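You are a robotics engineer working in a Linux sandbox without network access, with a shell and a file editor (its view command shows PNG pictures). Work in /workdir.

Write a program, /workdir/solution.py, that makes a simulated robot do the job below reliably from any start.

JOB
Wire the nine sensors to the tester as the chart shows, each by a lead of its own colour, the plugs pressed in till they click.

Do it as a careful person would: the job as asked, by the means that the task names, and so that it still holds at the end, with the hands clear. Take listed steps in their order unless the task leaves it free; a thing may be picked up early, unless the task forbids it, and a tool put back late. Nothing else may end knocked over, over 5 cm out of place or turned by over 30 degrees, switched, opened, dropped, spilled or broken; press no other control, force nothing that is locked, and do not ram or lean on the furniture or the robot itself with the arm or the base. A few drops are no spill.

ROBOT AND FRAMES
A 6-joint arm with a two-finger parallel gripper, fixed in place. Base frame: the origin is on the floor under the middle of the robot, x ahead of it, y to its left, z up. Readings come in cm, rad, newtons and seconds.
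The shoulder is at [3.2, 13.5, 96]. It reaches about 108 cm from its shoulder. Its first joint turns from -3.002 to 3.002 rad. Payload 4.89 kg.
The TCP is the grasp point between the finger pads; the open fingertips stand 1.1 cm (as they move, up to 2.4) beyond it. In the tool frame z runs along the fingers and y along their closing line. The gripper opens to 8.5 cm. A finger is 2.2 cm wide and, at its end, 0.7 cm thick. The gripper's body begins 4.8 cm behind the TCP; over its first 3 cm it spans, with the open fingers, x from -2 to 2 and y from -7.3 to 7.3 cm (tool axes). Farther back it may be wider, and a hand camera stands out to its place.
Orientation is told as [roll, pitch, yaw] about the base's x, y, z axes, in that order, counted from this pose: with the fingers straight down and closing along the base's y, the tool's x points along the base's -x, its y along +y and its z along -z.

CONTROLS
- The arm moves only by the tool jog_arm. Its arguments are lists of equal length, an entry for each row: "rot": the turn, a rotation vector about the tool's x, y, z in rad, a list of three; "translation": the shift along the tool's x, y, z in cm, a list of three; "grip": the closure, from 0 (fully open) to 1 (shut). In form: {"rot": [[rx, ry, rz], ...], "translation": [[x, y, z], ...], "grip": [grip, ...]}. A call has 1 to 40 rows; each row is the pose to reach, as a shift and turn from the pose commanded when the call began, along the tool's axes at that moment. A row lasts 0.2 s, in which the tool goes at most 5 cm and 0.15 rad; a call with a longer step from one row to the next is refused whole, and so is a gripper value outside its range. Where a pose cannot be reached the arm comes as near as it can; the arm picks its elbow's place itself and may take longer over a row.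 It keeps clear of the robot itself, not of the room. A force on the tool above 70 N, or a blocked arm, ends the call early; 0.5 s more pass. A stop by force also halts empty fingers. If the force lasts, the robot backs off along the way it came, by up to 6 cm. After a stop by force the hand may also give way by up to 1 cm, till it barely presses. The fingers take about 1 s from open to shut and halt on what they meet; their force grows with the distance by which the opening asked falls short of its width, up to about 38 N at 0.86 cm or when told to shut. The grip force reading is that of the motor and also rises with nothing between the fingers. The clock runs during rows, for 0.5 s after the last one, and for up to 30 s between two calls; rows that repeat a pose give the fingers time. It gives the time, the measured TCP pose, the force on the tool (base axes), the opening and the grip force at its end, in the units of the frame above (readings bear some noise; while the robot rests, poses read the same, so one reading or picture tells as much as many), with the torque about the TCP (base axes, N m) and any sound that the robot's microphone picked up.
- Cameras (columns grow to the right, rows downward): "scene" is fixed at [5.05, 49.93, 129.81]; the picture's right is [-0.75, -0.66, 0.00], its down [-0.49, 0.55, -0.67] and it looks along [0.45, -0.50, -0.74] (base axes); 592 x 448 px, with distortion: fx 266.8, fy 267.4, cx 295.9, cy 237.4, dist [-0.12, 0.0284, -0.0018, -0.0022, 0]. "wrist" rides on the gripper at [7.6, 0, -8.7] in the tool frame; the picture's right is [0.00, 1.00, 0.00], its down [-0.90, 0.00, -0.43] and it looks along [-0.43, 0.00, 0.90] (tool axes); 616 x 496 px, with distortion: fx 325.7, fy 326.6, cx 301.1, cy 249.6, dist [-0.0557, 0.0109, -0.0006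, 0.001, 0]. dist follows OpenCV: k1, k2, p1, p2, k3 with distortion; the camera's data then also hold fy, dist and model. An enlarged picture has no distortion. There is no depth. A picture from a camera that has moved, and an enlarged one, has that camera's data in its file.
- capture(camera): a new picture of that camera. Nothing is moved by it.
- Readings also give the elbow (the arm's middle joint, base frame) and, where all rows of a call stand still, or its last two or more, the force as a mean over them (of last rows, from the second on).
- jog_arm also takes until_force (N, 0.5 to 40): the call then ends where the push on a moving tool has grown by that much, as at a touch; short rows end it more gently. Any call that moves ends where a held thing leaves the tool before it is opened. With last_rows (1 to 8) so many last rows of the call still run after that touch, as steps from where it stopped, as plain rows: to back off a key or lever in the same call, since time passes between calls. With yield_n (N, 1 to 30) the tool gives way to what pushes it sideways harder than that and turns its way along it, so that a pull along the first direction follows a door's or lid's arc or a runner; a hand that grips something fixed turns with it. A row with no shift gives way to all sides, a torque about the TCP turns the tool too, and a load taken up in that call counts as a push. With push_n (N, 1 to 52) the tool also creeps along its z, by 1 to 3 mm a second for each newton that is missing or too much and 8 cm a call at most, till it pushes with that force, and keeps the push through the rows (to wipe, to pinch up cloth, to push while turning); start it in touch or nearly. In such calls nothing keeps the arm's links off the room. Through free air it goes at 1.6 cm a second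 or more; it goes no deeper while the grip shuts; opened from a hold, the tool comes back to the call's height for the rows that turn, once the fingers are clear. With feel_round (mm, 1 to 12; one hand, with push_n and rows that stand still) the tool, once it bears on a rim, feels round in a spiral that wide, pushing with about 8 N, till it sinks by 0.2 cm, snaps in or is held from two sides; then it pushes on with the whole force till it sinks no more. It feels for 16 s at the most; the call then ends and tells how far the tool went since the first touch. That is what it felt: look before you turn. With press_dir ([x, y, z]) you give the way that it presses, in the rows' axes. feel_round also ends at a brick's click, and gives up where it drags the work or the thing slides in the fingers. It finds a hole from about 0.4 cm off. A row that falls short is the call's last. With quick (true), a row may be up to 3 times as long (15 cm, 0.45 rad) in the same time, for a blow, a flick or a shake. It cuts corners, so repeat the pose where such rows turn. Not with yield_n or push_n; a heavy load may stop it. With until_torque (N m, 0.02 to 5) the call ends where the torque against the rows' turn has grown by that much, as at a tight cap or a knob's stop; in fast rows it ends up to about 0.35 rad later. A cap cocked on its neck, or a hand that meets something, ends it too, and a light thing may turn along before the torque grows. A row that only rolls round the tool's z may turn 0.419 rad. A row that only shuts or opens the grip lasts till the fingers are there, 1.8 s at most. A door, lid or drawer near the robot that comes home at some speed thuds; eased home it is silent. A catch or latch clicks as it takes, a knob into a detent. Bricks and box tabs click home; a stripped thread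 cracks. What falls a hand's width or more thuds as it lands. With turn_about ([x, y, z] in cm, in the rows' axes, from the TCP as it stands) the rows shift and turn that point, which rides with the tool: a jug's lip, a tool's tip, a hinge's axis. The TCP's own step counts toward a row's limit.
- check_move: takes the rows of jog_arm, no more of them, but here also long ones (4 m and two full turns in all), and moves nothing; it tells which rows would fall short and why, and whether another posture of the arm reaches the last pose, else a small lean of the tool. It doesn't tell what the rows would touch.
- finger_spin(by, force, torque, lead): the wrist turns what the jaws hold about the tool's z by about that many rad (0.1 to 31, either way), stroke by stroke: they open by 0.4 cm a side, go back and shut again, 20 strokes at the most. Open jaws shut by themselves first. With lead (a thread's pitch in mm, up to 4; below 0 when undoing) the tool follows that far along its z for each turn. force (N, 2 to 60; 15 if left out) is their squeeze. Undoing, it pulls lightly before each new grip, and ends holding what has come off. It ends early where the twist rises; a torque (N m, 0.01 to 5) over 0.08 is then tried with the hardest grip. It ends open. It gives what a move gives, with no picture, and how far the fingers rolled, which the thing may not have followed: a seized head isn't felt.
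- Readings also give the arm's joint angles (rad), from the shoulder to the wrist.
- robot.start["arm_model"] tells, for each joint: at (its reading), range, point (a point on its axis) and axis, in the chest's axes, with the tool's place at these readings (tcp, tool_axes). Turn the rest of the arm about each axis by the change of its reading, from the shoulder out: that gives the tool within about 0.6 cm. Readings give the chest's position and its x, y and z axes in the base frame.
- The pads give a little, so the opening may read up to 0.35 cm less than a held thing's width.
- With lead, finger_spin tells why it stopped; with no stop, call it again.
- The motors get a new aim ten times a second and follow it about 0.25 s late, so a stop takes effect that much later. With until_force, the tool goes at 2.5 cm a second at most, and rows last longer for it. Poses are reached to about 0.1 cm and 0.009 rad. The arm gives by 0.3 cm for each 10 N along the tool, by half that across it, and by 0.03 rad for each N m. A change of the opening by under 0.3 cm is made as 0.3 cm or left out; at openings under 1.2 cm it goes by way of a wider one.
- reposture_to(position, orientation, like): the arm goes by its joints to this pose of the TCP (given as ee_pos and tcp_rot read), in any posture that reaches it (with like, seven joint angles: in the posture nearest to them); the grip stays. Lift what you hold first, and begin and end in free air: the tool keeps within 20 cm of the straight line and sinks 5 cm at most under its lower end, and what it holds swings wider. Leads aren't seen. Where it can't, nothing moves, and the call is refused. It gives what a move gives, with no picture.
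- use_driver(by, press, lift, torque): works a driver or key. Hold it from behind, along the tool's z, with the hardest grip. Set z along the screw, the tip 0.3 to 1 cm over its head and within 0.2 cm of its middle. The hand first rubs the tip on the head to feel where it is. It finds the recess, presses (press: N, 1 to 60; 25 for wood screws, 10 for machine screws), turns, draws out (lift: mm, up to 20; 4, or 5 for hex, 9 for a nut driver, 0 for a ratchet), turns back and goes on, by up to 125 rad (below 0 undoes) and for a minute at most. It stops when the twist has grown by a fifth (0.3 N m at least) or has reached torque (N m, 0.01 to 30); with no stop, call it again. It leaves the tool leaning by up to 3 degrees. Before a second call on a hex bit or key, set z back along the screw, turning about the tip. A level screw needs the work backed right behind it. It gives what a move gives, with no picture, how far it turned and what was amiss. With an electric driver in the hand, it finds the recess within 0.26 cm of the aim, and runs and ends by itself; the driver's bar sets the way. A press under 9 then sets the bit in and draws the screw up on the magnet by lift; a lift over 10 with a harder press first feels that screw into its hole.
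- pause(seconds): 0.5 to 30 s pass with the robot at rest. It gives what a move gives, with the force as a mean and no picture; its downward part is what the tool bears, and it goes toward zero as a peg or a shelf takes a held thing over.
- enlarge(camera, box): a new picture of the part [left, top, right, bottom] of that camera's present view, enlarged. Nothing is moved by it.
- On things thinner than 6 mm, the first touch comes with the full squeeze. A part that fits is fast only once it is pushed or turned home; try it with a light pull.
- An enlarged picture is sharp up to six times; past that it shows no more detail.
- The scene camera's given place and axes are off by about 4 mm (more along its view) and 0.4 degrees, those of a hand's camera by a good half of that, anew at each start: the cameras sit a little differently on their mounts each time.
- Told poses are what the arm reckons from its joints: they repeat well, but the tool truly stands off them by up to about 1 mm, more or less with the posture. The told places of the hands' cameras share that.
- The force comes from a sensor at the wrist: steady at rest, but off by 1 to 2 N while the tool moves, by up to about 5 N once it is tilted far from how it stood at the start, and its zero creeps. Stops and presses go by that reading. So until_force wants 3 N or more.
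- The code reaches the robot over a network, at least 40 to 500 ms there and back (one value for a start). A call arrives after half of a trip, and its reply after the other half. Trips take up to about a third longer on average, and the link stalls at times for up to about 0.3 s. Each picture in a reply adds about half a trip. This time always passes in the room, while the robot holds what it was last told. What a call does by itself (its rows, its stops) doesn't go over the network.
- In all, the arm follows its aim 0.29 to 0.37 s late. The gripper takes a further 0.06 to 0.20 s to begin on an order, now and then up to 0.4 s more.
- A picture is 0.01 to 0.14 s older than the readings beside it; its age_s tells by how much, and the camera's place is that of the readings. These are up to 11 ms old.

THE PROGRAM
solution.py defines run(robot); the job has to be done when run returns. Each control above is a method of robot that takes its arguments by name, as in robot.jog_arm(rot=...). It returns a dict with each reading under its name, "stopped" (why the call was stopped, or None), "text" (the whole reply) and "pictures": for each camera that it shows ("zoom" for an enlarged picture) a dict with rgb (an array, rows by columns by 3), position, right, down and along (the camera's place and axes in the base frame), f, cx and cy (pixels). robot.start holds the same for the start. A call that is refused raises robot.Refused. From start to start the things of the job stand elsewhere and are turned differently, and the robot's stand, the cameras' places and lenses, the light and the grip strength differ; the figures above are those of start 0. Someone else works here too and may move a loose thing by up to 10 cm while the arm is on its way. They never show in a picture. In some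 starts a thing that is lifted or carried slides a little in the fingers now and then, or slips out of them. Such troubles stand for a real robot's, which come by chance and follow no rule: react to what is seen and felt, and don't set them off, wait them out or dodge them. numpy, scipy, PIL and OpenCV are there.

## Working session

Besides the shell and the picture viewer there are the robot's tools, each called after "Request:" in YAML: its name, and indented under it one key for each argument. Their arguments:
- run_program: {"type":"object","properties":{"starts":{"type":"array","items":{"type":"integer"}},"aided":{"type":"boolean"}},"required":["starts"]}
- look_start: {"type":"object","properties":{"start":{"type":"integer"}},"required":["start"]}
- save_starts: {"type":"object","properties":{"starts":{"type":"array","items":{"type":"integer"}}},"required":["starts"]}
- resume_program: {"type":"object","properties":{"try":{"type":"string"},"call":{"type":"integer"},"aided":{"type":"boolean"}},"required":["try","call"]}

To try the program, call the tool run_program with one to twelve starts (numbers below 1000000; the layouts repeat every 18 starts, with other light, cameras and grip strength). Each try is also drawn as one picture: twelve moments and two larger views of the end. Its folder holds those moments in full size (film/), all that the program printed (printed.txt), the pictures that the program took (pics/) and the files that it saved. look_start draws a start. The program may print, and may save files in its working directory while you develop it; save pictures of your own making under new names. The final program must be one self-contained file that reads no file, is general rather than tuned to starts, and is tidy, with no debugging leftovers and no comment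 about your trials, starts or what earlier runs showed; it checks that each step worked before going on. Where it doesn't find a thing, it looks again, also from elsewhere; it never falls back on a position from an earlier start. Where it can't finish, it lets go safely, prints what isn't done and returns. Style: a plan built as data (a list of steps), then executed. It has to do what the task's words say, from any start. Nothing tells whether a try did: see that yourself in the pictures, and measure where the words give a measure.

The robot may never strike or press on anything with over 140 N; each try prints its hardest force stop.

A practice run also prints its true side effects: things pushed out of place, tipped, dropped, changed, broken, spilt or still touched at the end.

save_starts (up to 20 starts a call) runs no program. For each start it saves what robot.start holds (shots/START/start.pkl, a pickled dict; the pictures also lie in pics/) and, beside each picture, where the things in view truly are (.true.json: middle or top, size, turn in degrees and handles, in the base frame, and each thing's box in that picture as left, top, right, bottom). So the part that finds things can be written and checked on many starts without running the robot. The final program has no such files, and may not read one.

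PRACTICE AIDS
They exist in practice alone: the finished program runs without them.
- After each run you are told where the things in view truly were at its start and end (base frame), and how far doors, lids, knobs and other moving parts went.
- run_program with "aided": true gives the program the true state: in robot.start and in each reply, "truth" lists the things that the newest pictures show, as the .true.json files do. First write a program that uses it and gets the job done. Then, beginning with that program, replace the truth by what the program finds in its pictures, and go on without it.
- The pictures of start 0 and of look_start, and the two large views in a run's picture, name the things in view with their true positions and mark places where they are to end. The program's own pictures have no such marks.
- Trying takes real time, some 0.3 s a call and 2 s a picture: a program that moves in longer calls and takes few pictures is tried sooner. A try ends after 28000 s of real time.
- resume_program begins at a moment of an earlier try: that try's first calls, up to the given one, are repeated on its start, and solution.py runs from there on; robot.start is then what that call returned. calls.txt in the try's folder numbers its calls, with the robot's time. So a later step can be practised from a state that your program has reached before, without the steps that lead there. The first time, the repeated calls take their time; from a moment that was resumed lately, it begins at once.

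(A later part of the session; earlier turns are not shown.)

```bash
cd /workdir && wc -l src/* && cat src/a_head.py src/h_choose.py
```

```text
   74 src/a_head.py
  112 src/b_view.py
  121 src/c_rack.py
   61 src/d_chart.py
  290 src/e_plugs.py
  141 src/f_arm.py
  202 src/g_cell.py
  240 src/h_choose.py
  568 src/i_job.py
   22 src/j_run.py
 1831 total
"""Wire nine sensors to a tester with patch leads, as the chart behind the tester shows.

The wrist camera surveys the sockets and reads the chart. For each line of the chart the robot then
takes a lead of that colour by one plug, lays the other plug down in front of the sensors, presses the
first into the sensor, picks the second up and presses it into the tester.

Units are cm, rad and N. A pose is a pair (position, rotation matrix) in the base frame.
"""
import copy
import itertools
from dataclasses import dataclass, field, replace

import cv2
import numpy as np
from scipy import ndimage, optimize
from scipy.spatial.transform import Rotation

UP = np.array([0.0, 0.0, 1.0])
TOOL_DOWN = np.diag([-1.0, 1.0, -1.0])

# The things of the job.
COLOURS = ("red", "yellow", "blue")
ROW_COLOURS = {"sensor": COLOURS * 3, "tester": tuple(c for c in COLOURS for _ in range(3))}
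ROW_LABELS = {"sensor": "123456789", "tester": "ABCDEFGHJ"}
ROW_HEIGHT = {"sensor": 6.7, "tester": 7.0}      # socket mouths above the bench
EYE_RADIUS = {"sensor": 0.35, "tester": 0.7}     # uncoloured middle of a socket's coloured ring
PITCH = 4.0
BENCH_Z = 74.0
HALF_BODY = np.array([0.7, 0.7, 1.4])            # a plug's body; its z points to the pin
BODY_ROUNDING = 0.2
PIN = 1.0
BOOT = 1.0
CABLE = 29.0

# The hand.
PAD_CORNER = np.array([1.1, 0.0, 2.4])           # a fingertip's corner on the camera's side
FINGER = 0.7                                     # a fingertip's thickness
FULL_OPENING = 8.5


class Trouble(Exception):
    """A step did not work."""


def unit(v):
    v = np.asarray(v, float)
    return v / np.linalg.norm(v, axis=-1, keepdims=True)


def turn(vector):
    return cv2.Rodrigues(np.asarray(vector, float))[0]


def turn_between(a, b):
    """The rotation vector, in the axes of a, that turns a into b."""
    return Rotation.from_matrix(a.T @ b).as_rotvec()


def heading(yaw):
    return np.array([np.cos(yaw), np.sin(yaw), 0.0])


def yaw_of(v):
    return float(np.arctan2(v[1], v[0]))


def wrap(angle):
    return (angle + np.pi) % (2 * np.pi) - np.pi


def tool_axes(yaw, pitch=0.0, roll=0.0):
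    return Rotation.from_euler("xyz", [roll, pitch, yaw]).as_matrix() @ TOOL_DOWN


# ---------------------------------------------------------------- choices

CAMERA = np.array([7.6, 0.0, -8.7])
SIGHT = unit([-0.12, 0.0, 1.0])      # the middle of the wrist picture's part that the fingers leave free
GRASP_OPENING = 2.6
WIDE_OPENING = 3.8
PIN_OPENING = 0.8                    # lets a finger pass between the pins of two plugs that touch
HANG = 26.3                          # from a held plug's centre down to the tip of the hanging one
LOOP = 6.0                           # and how far behind the upright hand it hangs
ALONGSIDE = np.radians(105)          # the hand's yaw to the rack while it lays a lead along the sensors
OUTWARD = np.radians(150)            # and while it holds a coiled lead, whose free plug stays near the held one
REGRIP_COST = 5.0                    # of having to set a plug down and grasp it anew


@dataclass
class Grasp:
    """How the hand takes a plug. The frame's x runs along the plug, and the hand comes in along its z.

    The hand leans back over the cable, so that it is nearly upright once the plug is."""
    cost: float
    frame: np.ndarray
    lean: float
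    floor: float
    opening: float = GRASP_OPENING

    def pose(self, plug, standoff=0.0):
        axes = self.frame @ turn([0, self.lean, 0])
        # The pads end short of the plug's shoulder, or they would land on the socket before it does.
        forth = np.clip(0.8 - PAD_CORNER[0] * np.cos(self.lean), 0, 0.25)
        tips = plug.centre + self.frame @ [forth, 0, 0.9 - PAD_CORNER[0] * abs(np.sin(self.lean))]
        tips[2] = max(tips[2], self.floor + np.abs(axes[2, :2]) @ [PAD_CORNER[0], self.opening / 2 + FINGER - 0.4])
        return tips - PAD_CORNER[2] * axes[:, 2] - standoff * self.frame[:, 2], axes


def raised(pose, height):
    return pose[0] + height * UP, pose[1]


def backed(pose, distance):
    return pose[0] - distance * pose[1][:, 2], pose[1]


def viewpoint(target, distance, yaw, pitch):
    axes = tool_axes(yaw, pitch)
    return target - axes @ (CAMERA + distance * SIGHT), axes


def upright_pose(held, tip, yaw):
    """The pose that sets a held plug upright with its tip at a place; the cable leaves toward yaw."""
    axes = tool_axes(yaw, held.lean - np.pi / 2)
    return tip - axes @ held.tip, axes


def hanging_pose(bench, held, place, height, yaw):
    """The pose in which a lead, held at that height above the bench, hangs over a place."""
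    middle = bench.linkage.bearing(place - LOOP * heading(yaw))
    yaw = np.clip(yaw, middle - 2.7, middle + 2.7)
    centre = np.array([*place[:2], BENCH_Z + height]) - LOOP * heading(yaw)
    return bench.within_reach((centre - tool_axes(yaw) @ held.centre, tool_axes(yaw)))


def possible_grasps(bench, plug, wished_lean):
    """Grasps of a plug that lies, leans or dangles, whatever is around it."""
    dip = np.arcsin(-plug.way[2]) * (plug.way[2] < -0.35)
    rise = np.degrees(np.arcsin(max(plug.way[2], 0)))
    floor = 0.22 + (plug.centre[2] - HALF_BODY[0] if not dip and plug.centre[2] > BENCH_Z + 2.5 else BENCH_Z)
    beside = [unit((bench.socket(end) - plug.centre) * [1, 1, 0]) for end in bench.seated
              if np.linalg.norm(bench.socket(end) - plug.centre) < 7 and ROW_COLOURS[end[0]][end[1]] == plug.colour]
    rolls, skews = (range(-180, 180, 10), (0,)) if dip else (range(-18, 19, 6), range(-16, 17, 8))
    for roll, skew in itertools.product(rolls, skews):
        frame = tool_axes(yaw_of(-plug.way) + np.radians(skew), -dip) @ turn([np.radians(roll), 0, 0])
        if dip:
            # Square to the plug's faces, from above, and beside the loop that it dangles from.
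            along, across = frame[:, 1] @ plug.axes[:, :2]
            cost = 2 * abs(along * across) + 1 + frame[2, 2] + sum(2 * abs(frame[:, 2] @ way) for way in beside)
        else:
            cost = 0.25 * abs(roll) + 0.08 * abs(skew)
        for lean in (60, 55, 50, 45, 30, 15, 0, -15, -30, -45):
            short = wished_lean + (5 if dip else rise) - lean
            firm = lean >= max(45, 40 + rise) and (dip or abs(roll) <= 6)
            more = max(0.14 * short, -0.06 * short) if firm else REGRIP_COST + 0.02 * abs(lean - 15)
            yield Grasp(cost + more, frame, np.radians(lean), floor)


def grasp_risk(bench, plug, grasp):
    """What it costs that a grasp comes near other things; infinite if it cannot be made."""
    pose, near = grasp.pose(plug), grasp.pose(plug, 2)
    if pose[1][2, 2] > -0.4 or not bench.linkage.reaches(near):
        return np.inf
    spheres = np.vstack(hand_spheres(grasp.opening))
    points, radii = pose[0] + spheres[:, :3] @ pose[1].T, spheres[:, 3]
    if min(bench.distance(points) - radii) < 0.1:
        return np.inf
    gap = min(bench.clearance(p, grasp.opening, fingers=False)
              for p in (pose, near, bench.within_reach(raised(near, 6))))
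    crowd = [box_distance((points - other.centre) @ other.axes, [-HALF_BODY, HALF_BODY]) - radii
             for other in bench.loose if 1.0 < np.linalg.norm(other.centre - plug.centre) < 20]
    return 2 * max(0.0, 1.4 - gap) + np.clip(2.5 - 12 * np.min(crowd, initial=1.0), 0, 4) if gap > 0.6 else np.inf


def choose_grasp(bench, plug, wished_lean=60):
    """The best way to grasp a loose plug, or None."""
    best, least = None, np.inf
    for grasp in sorted(possible_grasps(bench, plug, wished_lean), key=lambda grasp: grasp.cost):
        if grasp.cost < least and (cost := grasp.cost + grasp_risk(bench, plug, grasp)) < least:
            best, least = grasp, cost
    return best and replace(best, cost=least)


def widened(bench, plug, grasp):
    """The grasp with the fingers opened wide, if there is room for that."""
    wide = replace(grasp, opening=WIDE_OPENING)
    free = bench.room(bench.without(Lead(plug, None, bench.trace(plug).cable)))[bench.cells(plug.centre)] > 3.2
    return wide if free and grasp_risk(bench, plug, wide) < grasp_risk(bench, plug, grasp) + 0.3 else grasp


def pinch_pose(plug, swivel, short=0.0):
    """The pose in which the upright hand holds a lying plug by its pin, or stands that far short of it."""
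    tips = plug.tip + (0.3 + short) * heading(yaw_of(plug.way))
    tips[2] = max(tips[2] - 0.25, BENCH_Z + 0.22)
    return tips + PAD_CORNER[2] * UP, tool_axes(yaw_of(plug.way) + swivel)


def choose_pinch(bench, plug):
    """(swivel, shift): which way round to take a lying plug by its pin, and the move that gives it room."""
    room, options = bench.room(bench.paint), []
    for aside in (-6, -3.5, 3.5, 6) if plug.centre[2] < BENCH_Z + 1.6 else ():
        shift = aside * unit(np.cross(UP, plug.way))
        moved = replace(plug, centre=plug.centre + shift)
        grasp = choose_grasp(bench, moved)
        for swivel in (np.pi, 0) if grasp else ():
            poses = [pinch_pose(at, swivel, short) for at in (plug, moved) for short in (0, 2)]
            if min(bench.clearance(pose, PIN_OPENING) for pose in poses) > 0.1:
                cost = grasp.cost + 0.4 * abs(aside) - 2 * min(room[bench.cells(moved.centre)], 2.5)
                options.append((cost, swivel, shift))
    if not options:
        raise Trouble("the fingers did not get hold of the plug")
    return min(options, key=lambda option: option[0])[1:]


def choose_yaw(bench, held, socket, wish):
    """(cost, yaw): the way the cable is to leave the hand while it presses a held plug into a socket."""
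    stubs = np.reshape([bench.socket(end) + height * UP for end in bench.seated for height in (3.8, 5.3)], (-1, 3))
    spheres = np.vstack(hand_spheres(GRASP_OPENING))
    best = np.inf, None
    for swivel in sorted(np.radians(np.arange(-172.5, 181, 7.5)), key=abs):
        if best[0] <= abs(swivel):
            break
        pose = upright_pose(held, socket - PIN * UP, wish + swivel)
        gap = min(bench.clearance(p, GRASP_OPENING, fingers=False) for p in (pose, raised(pose, 6), backed(pose, 3)))
        points = pose[0] + spheres[:, :3] @ pose[1].T
        near = np.min(np.linalg.norm(stubs[:, None] - points, axis=2) - spheres[:, 3], initial=9)
        cost = abs(swivel) + 2 * max(0.0, 1.5 - near) + max(0.0, 2.0 - gap)
        if gap > 0.4 and cost < best[0]:
            best = cost, bench.linkage.angles(pose)[0]
    if best[1] is None:
        raise Trouble("there is no room for the hand at the socket")
    return best


def choose_lane(bench, sensor, lead, tried=()):
    """(cost, lane, yaw): the way from a sensor to where the lead's free plug is to lie, and the hand's yaw.

    The cable's curl should keep it off the sensors."""
    room, socket = bench.room(bench.without(lead)), bench.frame.socket(sensor)
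    options = []
    for side in (-1, 1):
        yaw = bench.frame.yaw + side * (OUTWARD if lead.coiled else ALONGSIDE)
        cramped, _ = choose_yaw(bench, plug_in_hand(lead.plug.colour, 1.0), socket, yaw)
        base = 3 * cramped + 0.3 * len(bench.seated) if lead.coiled else 1.5 * (cramped + side * lead.curl + 1)
        base += 1.5 * (side * (sensor - bench.chart.wiring[sensor]) < 0)
        for slant in (26, 30, 34, 38, 42):
            way = heading(bench.frame.yaw + side * np.radians(90 + slant))
            track = room[bench.cells(socket + np.outer(np.arange(14, 29), way))]
            cost = base + np.mean(np.maximum(0, 5.0 - track) ** 2) * (not lead.coiled) + 0.05 * abs(slant - 34)
            options.append((cost + sum(2 * (way @ lane > 0.7) + (way @ lane > 0.995) for lane in tried), way, yaw))
    return min(options, key=lambda option: option[0])


def correct_lane(bench, end, lane, plug):
    """(lane, yaw) for laying a lead anew, after its free plug came to rest too near the sensors."""
    back, left, _ = (plug.centre - bench.socket(end)) @ bench.frame.axes
    angle = wrap(yaw_of(lane) - bench.frame.yaw)
    side = np.sign(angle)
    swivel = wrap(side * np.arccos(max(-1, -11 / np.hypot(back, left))) - np.arctan2(left, back))
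    angle = bench.frame.yaw + side * np.clip(side * (angle + swivel), 2.0, 3.0)
    return heading(angle), bench.seated[end] + swivel if np.hypot(back, left) < 10 else angle - side * 0.33


def choose_lead(bench, sensor):
    """(cost, lead): the best of the loose leads of a sensor's colour; the lead is None if none can be got at."""
    colour, options = ROW_COLOURS["sensor"][sensor], []
    for plug in bench.loose:
        if plug.colour == colour and (grasp := choose_grasp(bench, plug)):
            lead = bench.trace(plug)
            back, left, _ = bench.frame.local(lead.cable).T
            in_the_way = np.mean((back < -5) & (np.abs(left) < 32))
            # Another lead that lies across this one is lifted with it, and stays on if it is near the hand.
            line = np.vstack([np.linspace(plug.tip, plug.tail, 16), lead.cable])
            covered = ~np.isin(bench.paint[bench.cells(line)], (0, COLOURS.index(colour) + 1))
            crossed = bench.room(bench.without(lead))[bench.cells(lead.cable[:14])].min() < 0.9
            cost = grasp.cost + choose_lane(bench, sensor, lead)[0] + bench.bias(plug.centre)
            cost += 2 * (lead.mate is None) + 3 * min(covered.sum(), 2) + 8 * covered[:28].any() + 3 * crossed
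            options.append((cost - 4 * in_the_way + 0.1 * back.mean(), lead))
    return min(options, key=lambda option: option[0], default=(30.0, None))


def choose_spot(bench, near):
    """A free place in front of the sensors for a plug, and the way for its cable to lie from there."""
    room, options = bench.room(bench.paint), []
    for left, side in itertools.product(range(-36, 37, 3), (-1, 1)):
        place, way = bench.place(-11.5, left, 0), heading(bench.frame.yaw + side * np.radians(96))
        track = room[bench.cells(place + np.outer(np.arange(-4, 22), way))]
        cost = np.mean(np.maximum(0, 5.0 - track) ** 2) + 0.02 * np.linalg.norm(place + 16 * way - near)
        options.append((cost + 0.04 * abs(left + 8 * side) + abs(bench.bias(place)), place, way))
    return min(options, key=lambda option: option[0])[1:]


def choose_order(bench):
    """The sensors in the order that costs least.

    The tester's plugs grow as one run, so that the hand can always lean over empty sockets there."""
    sensor_of = {socket: sensor for sensor, socket in bench.chart.wiring.items()}

    def extended(run, socket):
        total, order, state = run
        state = copy.copy(state)
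        cost, lead = choose_lead(state, sensor_of[socket])
        if lead:
            state.take(lead)
        state.seated = state.seated | {("sensor", sensor_of[socket]): 0.0, ("tester", socket): 0.0}
        return total + cost - len(order) * (lead is None), order + [sensor_of[socket]], state

    runs = [(0.0, [], bench)] * 10
    for size in range(1, 10):
        runs = [min(extended(runs[first + 1], first), extended(runs[first], first + size - 1), key=lambda run: run[0])
                for first in range(10 - size)]
    return runs[0][1]
```

```bash
cd /workdir && cat src/i_job.py | head -420
```

```text
# ---------------------------------------------------------------- the job

ZONES = ((13, 31), (-9, 32), (-12, 0), (-9, -32), (13, -31))     # parts of the bench, behind and left of the sensors
RACK_ZONES = ((4, 11), (4, -11))
ATTEMPTS = 12


@dataclass
class Wire:
    """A line of the chart, with the lead that was taken for it."""
    sensor: int
    socket: int
    lead: Lead | None = None
    lanes: list = field(default_factory=list)     # the ways from the sensor to where the free plug has been laid
    reach: float = 21.0                           # how far off it came to lie the last time
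    misses: int = 0                               # attempts at the free plug since then

    @property
    def lane(self):
        return self.lanes[-1]

    @property
    def colour(self):
        return ROW_COLOURS["sensor"][self.sensor]

    @property
    def ends(self):
        return [("sensor", self.sensor), ("tester", self.socket)]

    def __str__(self):
        return f"{ROW_LABELS['sensor'][self.sensor]}-{ROW_LABELS['tester'][self.socket]}"


class Job:
    def __init__(self, robot):
        self.arm = Arm(robot)
        self.bench = None
        self.held = None          # the plug between the fingers, in the tool's frame
        self.disturbed = []       # where leads were taken up or laid down since the map was last brought up to date
        self.eye_offsets = []     # where the camera saw sockets, from where they were expected

    # Moving

    def go(self, *goals, **options):
        arrived = self.arm.move(*goals, **options)
        self.check_grip()
        if not arrived:
            say("  STOP", self.arm.force, self.arm.reading["stopped"] and self.arm.reading["stopped"][:60], self.arm.pose[0], np.degrees(self.arm.reading["tcp_rot"]).round())
            raise Trouble("something is in the way")

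    def feel(self, *goals):
        """Go slowly, and give up if the hand or its lead catches on something."""
        self.go(*goals, until_force=7)

    def travel(self, goal):
        way = self.bench.route(self.arm.aim, goal, max(self.arm.opening, self.arm.width))
        (self.feel if self.held else self.go)(*way)

    def check_grip(self):
        if self.held and self.arm.width < 1.1:
            self.held = None
            self.disturbed.append(self.arm.pose[0])
            raise Trouble("the plug slipped out of the fingers")

    def withdraw(self):
        """Open the fingers and take the hand up, working it free if a cable hooks it."""
        arm = self.arm
        self.held = None
        arm.set_opening(np.clip(arm.width + 0.8, GRASP_OPENING, WIDE_OPENING))
        ways = [backed((arm.aim[0], arm.aim[1] @ turn([0, tilt, 0])), 4) for tilt in (0, 0.2, -0.2, 0.45, -0.45)]
        position, axes = next(filter(arm.linkage.reaches, ways), arm.aim)
        if position[2] > BENCH_Z + 30:
            return
        arm.move((position, axes), until_force=6)
        ahead = np.cross(UP, axes[:, 1])
        for attempt, (forth, aside) in enumerate(((0, 0), (0, 0), (3, 0), (0, 3), (0, -3), (-3, 0), (6, 0), (0, 0))):
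            low = self.bench.within_reach((position + forth * ahead + aside * axes[:, 1] + UP, axes))
            arm.move(low, self.bench.within_reach(raised(low, 12)), until_force=5 if attempt < 7 else 30)
            if not arm.reading["stopped"]:
                return
            say("  RETREAT stop", attempt, arm.force)
        raise Trouble("the hand is caught")

    def let_go(self):
        """Lower what the hand holds till it rests on something, and take the hand away."""
        if self.held:
            self.disturbed.append(self.arm.aim[0])
            self.arm.move(raised(self.arm.aim, BENCH_Z + 2 - self.arm.aim[0][2]), until_force=6)
        self.withdraw()

    # Looking

    def view_of(self, target, distance, yaw, pitch=0.1):
        """A picture of a place, from the asked side or else from where the arm can go."""
        poses = [viewpoint(target, distance + more, y, p) for more in (0, 6, 12) for y in (yaw, yaw_of(target))
                 for p in (pitch, pitch - 0.2, pitch - 0.4, pitch - 0.6, pitch - 0.8)]
        pose = next((p for p in poses if self.bench.clearance(p, self.arm.opening, arches=True) > 2), None)
        if pose is None:
            raise Trouble("there is no place to look from")
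        self.travel(pose)
        return self.arm.look()

    def find_rack(self):
        """Look from above, first where the scene camera suggests, till both rows of sockets are in view."""
        arm = self.arm
        places = [70 * heading(bearing) + BENCH_Z * UP for bearing in (0, 0.4, 0.8, 0.2, -0.4, -0.8, -0.2)]
        centre = work_centre(View(arm.robot.start["pictures"]["scene"]))
        if centre is not None:
            places = [turn(swing * UP) @ centre for swing in (0, 0.15, -0.15)] + places
        for place in places:
            place = min(np.linalg.norm(place[:2]), 78) * heading(yaw_of(place)) + (BENCH_Z + 7) * UP
            arm.move(viewpoint(place, 42, yaw_of(place), 0))
            view = arm.look()
            rows = find_rows(view)
            if len(rows) == 2 and np.linalg.norm(rows["sensor"].local(rows["tester"].middle)[:2] - [10.5, 0]) < 5:
                return view, rows
        raise Trouble("the sensors and the tester were not found")

    def survey(self):
        """Measure the sockets, read the chart and map the loose leads."""
        arm = self.arm
        view, rows = self.find_rack()
        views, row = [view], rows["sensor"]
        back, left, _ = row.axes.T
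        for swivel in (0, 0.25, -0.25, 0.5):
            for target, distance, yaw, pitch in ((row.middle + 3 * back - 6 * left, 29, -1.0, 0.0),
                                                 (row.middle + 3 * back + 6 * left, 29, 1.0, 0.0),
                                                 (row.middle + 22 * back + 5 * UP, 42, 0.0, -0.6)):
                arm.move(viewpoint(target, distance + 8 * abs(swivel), row.yaw + yaw + swivel, pitch))
                views.append(arm.look())
            try:
                sheet = views[-1]
                self.bench = Bench(arm.linkage, rows, read_chart(sheet, rows["tester"]))
                views += [self.view_of(self.bench.place(*zone, 0), 44, row.yaw, 0.0) for zone in ZONES]
                rows, arm.mount = adjust(views, rows)
                self.bench = Bench(arm.linkage, rows, read_chart(sheet, rows["tester"]))
            except Trouble as trouble:
                print(f"Looking again: {trouble}.")
                continue
            for view in views[:1] + views[-len(ZONES):]:
                self.bench.update(view)
            return
        raise Trouble("the sockets and the chart could not be measured")

    def look_over(self, place):
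        """Bring the map up to date around a place."""
        back, left, _ = self.bench.frame.local(place)
        target = self.bench.place(np.clip(back, -12, 13 if abs(left) > 20 else -8), left, 0)
        self.bench.update(self.view_of(target, 38, self.bench.frame.yaw))

    def measure(self, colour, place, yaw, pitch=0.4, top=2.0):
        """The loose plugs of a colour around a place and up to a height above the bench, seen from two sides."""
        target = np.array([*place[:2], BENCH_Z + top / 2])
        views = [self.view_of(target, 31, yaw + swivel, pitch) for swivel in (0.5, -0.5)]
        return plugs_in_space(views, colour, BENCH_Z + np.arange(0.7, top, 0.4), np.arange(0, min(top / 2, 1.6), 0.25),
                              lambda at: (self.bench.distance(at) > 0.4) & (np.linalg.norm(at - target, axis=-1) < 16))

    def find_lead(self, wire):
        """Choose a loose lead for a wire, searching the bench and the rack if the map has none."""
        bench = self.bench
        while self.disturbed:
            self.look_over(self.disturbed.pop())
        searches = [(zone, False) for zone in ZONES] + [(zone, True) for zone in ZONES + RACK_ZONES]
        while (lead := choose_lead(bench, wire.sensor)[1]) is None:
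            if not searches:
                raise Trouble("no lead of that colour can be got at")
            zone, closely = searches.pop(0)
            place = bench.place(*zone, 0)
            if closely:
                bench.loose += self.measure(wire.colour, place, yaw_of(place), -0.4, 11)
            else:
                self.look_over(place)
        return lead

    def find_free_plug(self, wire):
        """The other plug of the lead that is in a wire's sensor, or None."""
        bench = self.bench
        anchor, socket = map(bench.socket, wire.ends)
        lanes = [wire.lane] + [heading(bench.frame.yaw + angle) for angle in (2.2, -2.2)]
        searches = [(anchor + 19 * lane, yaw_of(-lane)) for lane in lanes]
        searches.insert(0 if wire.lead.coiled else 1, (anchor, bench.frame.yaw, -0.6, 11))
        for place, *viewing in searches + [((anchor + socket) / 2, bench.frame.yaw, -0.2, 11)]:
            plugs = [plug for plug in self.measure(wire.colour, place, *viewing)
                     if np.linalg.norm(plug.tail - anchor) < CABLE]
            for plug in sorted(plugs, key=lambda plug: np.linalg.norm(plug.centre - place) + 20 * bench.mapped(plug)):
                middle = bench.place(-3, bench.frame.local((anchor + plug.centre) / 2)[1], 0)
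                if joined(self.view_of(middle, 42, bench.frame.yaw), plug, seated_plug(wire.colour, anchor)):
                    return plug
                say("  UNJOINED", bench.frame.local(plug.centre))
            # Other cables may hide this one; a single new plug on the lane is the lead's own.
            new = [plug for plug in plugs if not bench.mapped(plug)]
            if len(new) == 1 and np.linalg.norm((new[0].centre - anchor - 20 * wire.lane)[:2]) < 6:
                return new[0]
        return None

    def see_closely(self, plug):
        seen = plug_up_close(self.arm.look_closely(plug.centre), plug)
        if seen is None:
            raise Trouble("the plug is not where it was")
        return seen

    def inspect(self):
        """Measure how the plug sits in the fingers. Gives the picture, and whether it showed the plug."""
        arm = self.arm
        view = arm.look_closely(arm.pose[0] + arm.pose[1] @ [-0.4, 0, 2.6])
        seen = gripped_plug(view, arm.pose, self.held, np.pi / 4 * (arm.width > 1.6))
        self.held = seen or self.held
        return view, seen is not None

    # Handling

    def close_on(self, plug):
        """Shut the fingers on a plug. Tells whether they met it."""
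        self.arm.set_opening(0.0)
        self.held = plug.seen_from(self.arm.pose) if 1.15 < self.arm.width < 2.1 else None
        return self.held is not None

    def approach(self, plug, wished_lean):
        """Bring the open hand over a loose plug. Gives the plug as it is seen from there, and the grasp for it."""
        arm, bench = self.arm, self.bench
        for _ in range(3):
            grasp = choose_grasp(bench, plug, wished_lean)
            if grasp is None:
                raise Trouble("the hand cannot get at the plug")
            grasp = widened(bench, plug, grasp)
            near, arm.opening = grasp.pose(plug, 2), grasp.opening
            if np.linalg.norm(arm.aim[0] - near[0]) > 4 or np.linalg.norm(turn_between(arm.aim[1], near[1])) > 0.6:
                self.travel(bench.within_reach(raised(near, 6)))
            self.feel(near)
            seen = self.see_closely(plug)
            say("pick", np.degrees(grasp.lean), grasp.cost, np.linalg.norm(seen.tip - plug.tip), bench.frame.local(seen.centre), seen.way)
            settled, plug = np.linalg.norm([seen.tip - plug.tip, seen.tail - plug.tail]) < 0.8, seen
            if settled:
                break
        return plug, grasp

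    def draw_aside(self, plug):
        """Take a plug by its pin and lay it clear of its neighbours. Gives it as it lies there."""
        arm = self.arm
        swivel, shift = choose_pinch(self.bench, plug)
        axes = pinch_pose(plug, swivel)[1]
        self.withdraw()
        self.travel(self.bench.within_reach((plug.centre - 4 * axes[:, 0] + 5 * UP, axes)))
        plug = self.see_closely(plug)
        short, pose = pinch_pose(plug, swivel, 1.3), pinch_pose(plug, swivel)
        arm.set_opening(PIN_OPENING)
        self.feel(raised(short, 2.5), short, pose)
        snap(plug.tip, 60)
        arm.set_opening(0.0)
        say("PINCH", arm.width, shift)
        goal = pose[0] + shift, pose[1]
        self.feel(raised(pose, 2), raised(goal, 2), raised(goal, 0.2))
        snap(plug.tip, 60)
        self.withdraw()
        return replace(plug, centre=plug.centre + shift)

    def pick(self, plug, wished_lean):
        """Grasp a loose plug and lift it a little. If the fingers find no room beside it, it is drawn aside."""
        arm = self.arm
        for attempt in range(2):
            plug, grasp = self.approach(self.draw_aside(plug) if attempt else plug, wished_lean)
            pose = grasp.pose(plug)
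            arm.move(grasp.pose(plug, 1.6), pose, until_force=6)
            if np.linalg.norm(arm.pose[0] - pose[0]) < 0.6 and self.close_on(plug):
                self.feel(grasp.pose(plug, 2))
                return
            say("  MISS", arm.pose[0] - pose[0], arm.width)
        raise Trouble("the fingers did not get hold of the plug")

    def secure(self, wire, wished_lean):
        """See that the held plug sits so that it can be pressed in.

        If it does not, it is set down, and the hand swings round it with the fingers too near for it to turn."""
        arm = self.arm
        if self.inspect()[1] and self.held.fit_to_press:
            return
        plug = self.set_down(wire)
        grasp = choose_grasp(self.bench, plug, wished_lean)
        for _ in range(3 if grasp else 0):
            leans = np.linspace(arm.linkage.angles(arm.aim)[1], grasp.lean, 4)
            self.held = None
            arm.set_opening(arm.width + 0.45)
            arm.move(*(replace(grasp, lean=lean, opening=arm.opening).pose(plug) for lean in leans), until_force=7)
            say("REGRIP", np.degrees(grasp.lean), grasp.cost, arm.reading["stopped"])
            snap(plug.tip, 60)
            if not self.close_on(plug):
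                break
            self.inspect()
            plug = self.held.carried(arm.pose)
            if self.held.fit_to_press:
                self.feel(grasp.pose(plug, 2))
                return
        self.withdraw()
        raise Trouble("the plug sits badly in the fingers")

    def hoist(self, place):
        """Lift the held lead off the place where it lies till it hangs free in front of the sensors."""
        arm, bench = self.arm, self.bench
        yaw = arm.linkage.angles(arm.aim)[0]
        back, left, _ = bench.frame.local(place)
        front = bench.place(-11, left, 0)
        # A lead that lies among the sockets has to come straight up, or its plug wedges between them.
        routes = [(bench.place(4, np.clip(left + aside, -20, 20), 0), HANG + 20) for aside in (0, 10, -10)]
        if back < -3 or abs(left) > 23:
            routes.insert(0, (place if back > -11 and abs(left) > 23 else front, HANG + 5))
        for over, height in routes:
            try:
                self.feel(bench.within_reach(raised(arm.aim, 5)),
                          *(hanging_pose(bench, self.held, at, height, yaw) for at in (over, front)))
                return
            except Trouble:
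                if self.held is None:
                    raise
                self.feel(raised(arm.aim, -8))
        raise Trouble("the lead is caught")

    def trail(self, touchdown, toward, height, yaw):
        """Set the hanging plug down and draw the lead out from there, coming down to a height."""
        def hanging(place, level):
            return hanging_pose(self.bench, self.held, place, level, yaw)

        self.go(hanging(touchdown, HANG + 5), eased=True)
        self.go(hanging(touchdown, HANG + 1), hanging(touchdown + (toward - touchdown) / 4, HANG - 4),
                hanging(toward, height), step=2, eased=True)

    def under_cable(self):
        """Roughly where the held lead lies or hangs."""
        arm = self.arm
        return self.held.carried(arm.pose).centre + (LOOP + 1) * heading(arm.linkage.angles(arm.aim)[0])

    def set_down(self, wire):
        """Bring the held plug down where it is easy to grasp, and give it as it lies there."""
        arm, bench = self.arm, self.bench
        if wire.ends[0] in bench.seated:
            side = np.sign(wire.lane @ bench.frame.axes[:, 1])
            place = bench.socket(wire.ends[0]) + bench.frame.axes @ [-11.5, side * np.sqrt(wire.reach ** 2 - 144), 0]
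            way = heading(bench.frame.yaw - side * np.radians(74))
        else:
            self.hoist(self.under_cable())
            place, way = choose_spot(bench, self.under_cable())
            self.disturbed.append(place)
            bench.marks.append((place, -5))      # the cable bends at the held end, which then no longer lies well
            self.trail(place + 22 * way, place + (LOOP + 2) * way, 14, yaw_of(way))
        plug = level_plug(wire.colour, [*place[:2], BENCH_Z + HALF_BODY[0]], -way)
        axes = tool_axes(yaw_of(way), np.clip(self.held.lean, -0.6, 0.85))
        pose = plug.centre - axes @ self.held.centre, axes
        self.travel(raised(pose, 3))
        arm.move(raised(pose, 0.2), until_force=7)
        return plug

    def in_hole(self):
        """Whether the held plug's pin stands in a hole, as told by a small move aside."""
        arm = self.arm
        arm.move(arm.pose)
        (position, axes), force = arm.aim, arm.force
        arm.move((position + 0.4 * axes[:, 1], axes))
        resistance = (force - arm.force) @ axes[:, 1]
        say("  HOLE", resistance)
        arm.move((position, axes))
        return resistance > 4

    def push_shoulder(self, mouth):
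        """Push the plug in a socket on with the fingertips behind its body, which bears more than a grip does.

        If it does not click, it ends gripped as usual."""
        arm, axes = self.arm, self.arm.aim[1]
        held, self.held = plug_in_hand(self.held.colour, self.held.lean), None
        shoulder = mouth + 2 * HALF_BODY[2] * UP - axes @ PAD_CORNER, axes
        arm.set_opening(2.0)
        arm.move(raised(shoulder, 0.8), until_force=10)
        arm.set_opening(0.3)
        for beyond in (1.3, 2.1):
            if not arm.clicked:
                arm.move(raised(shoulder, -beyond), step=0.25)
                say("  SHOULDER", arm.width, (arm.pose[0] - shoulder[0]), arm.force, arm.clicked)
        snap(mouth, 80)
        arm.move(raised(shoulder, 0.3))
        if not arm.clicked:
            pose = mouth - 0.7 * PIN * UP - axes @ held.tip, axes
            arm.set_opening(GRASP_OPENING)
            arm.move(pose, until_force=10)
            if not self.close_on(held.carried(pose)):
                self.disturbed.append(mouth)
                raise Trouble("the plug fell out of the socket")

    def push_home(self, mouth):
        """Push the held plug down into the socket under it. Tells whether it clicked."""
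        def depth():
            say("  push", 0.3 + 0.9 * bool(force), self.held.carried(arm.pose).tip - mouth, arm.force, arm.clicked)
            return (mouth - self.held.carried(arm.pose).tip)[2]

        arm = self.arm
        arm.clicked = force = False
        flush = arm.aim[0] + mouth - self.held.carried(arm.pose).tip, arm.aim[1]
        # The first push only feels for the hole.
        arm.move(raised(flush, 0.3), raised(flush, -PIN - 0.3), step=0.25, until_force=10)
        if (sunk := depth()) > 0 and not arm.clicked:
            force = True
            arm.move(raised(flush, -sunk), raised(flush, -PIN - 1.2), step=0.25, until_force=35)
            if depth() > 0.45 and not arm.clicked and self.in_hole() and not arm.clicked:
                self.push_shoulder(mouth)
        if self.held:
            self.go(raised(arm.pose, -0.05 if arm.clicked else 2), step=1)
        return arm.clicked

    def press(self, end, yaw):
        """Bring the held plug down on a socket, press it in till it clicks, and let go."""
        def over(*places):
            poses = [upright_pose(self.held, socket + out * outward + height * UP, yaw) for out, height in places]
            return [pose for pose in poses[:-1] if bench.clearance(pose, arm.width, fingers=False) > 0.3] + poses[-1:]

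        arm, bench = self.arm, self.bench
        socket, frame = bench.socket(end), turn(yaw * UP)
        # Coming in low and from outside the rows, the hand pushes other cables aside instead of down on the socket.
        outward, offset = (-bench.frame.axes[:, 0], 4) if end[0] == "sensor" else (bench.frame.axes[:, 0], 0)
        for attempt, miss in enumerate(((0, 0), (0, 0), (0.2, 0), (-0.2, 0), (0, 0.2), (0, -0.2))):
            if attempt:
                self.feel(*over((0, 1.5), (offset, 5)))
            if not (self.inspect()[1] or attempt == 0) or not self.held.fit_to_press:
                raise Trouble("the plug has slid in the fingers")
```

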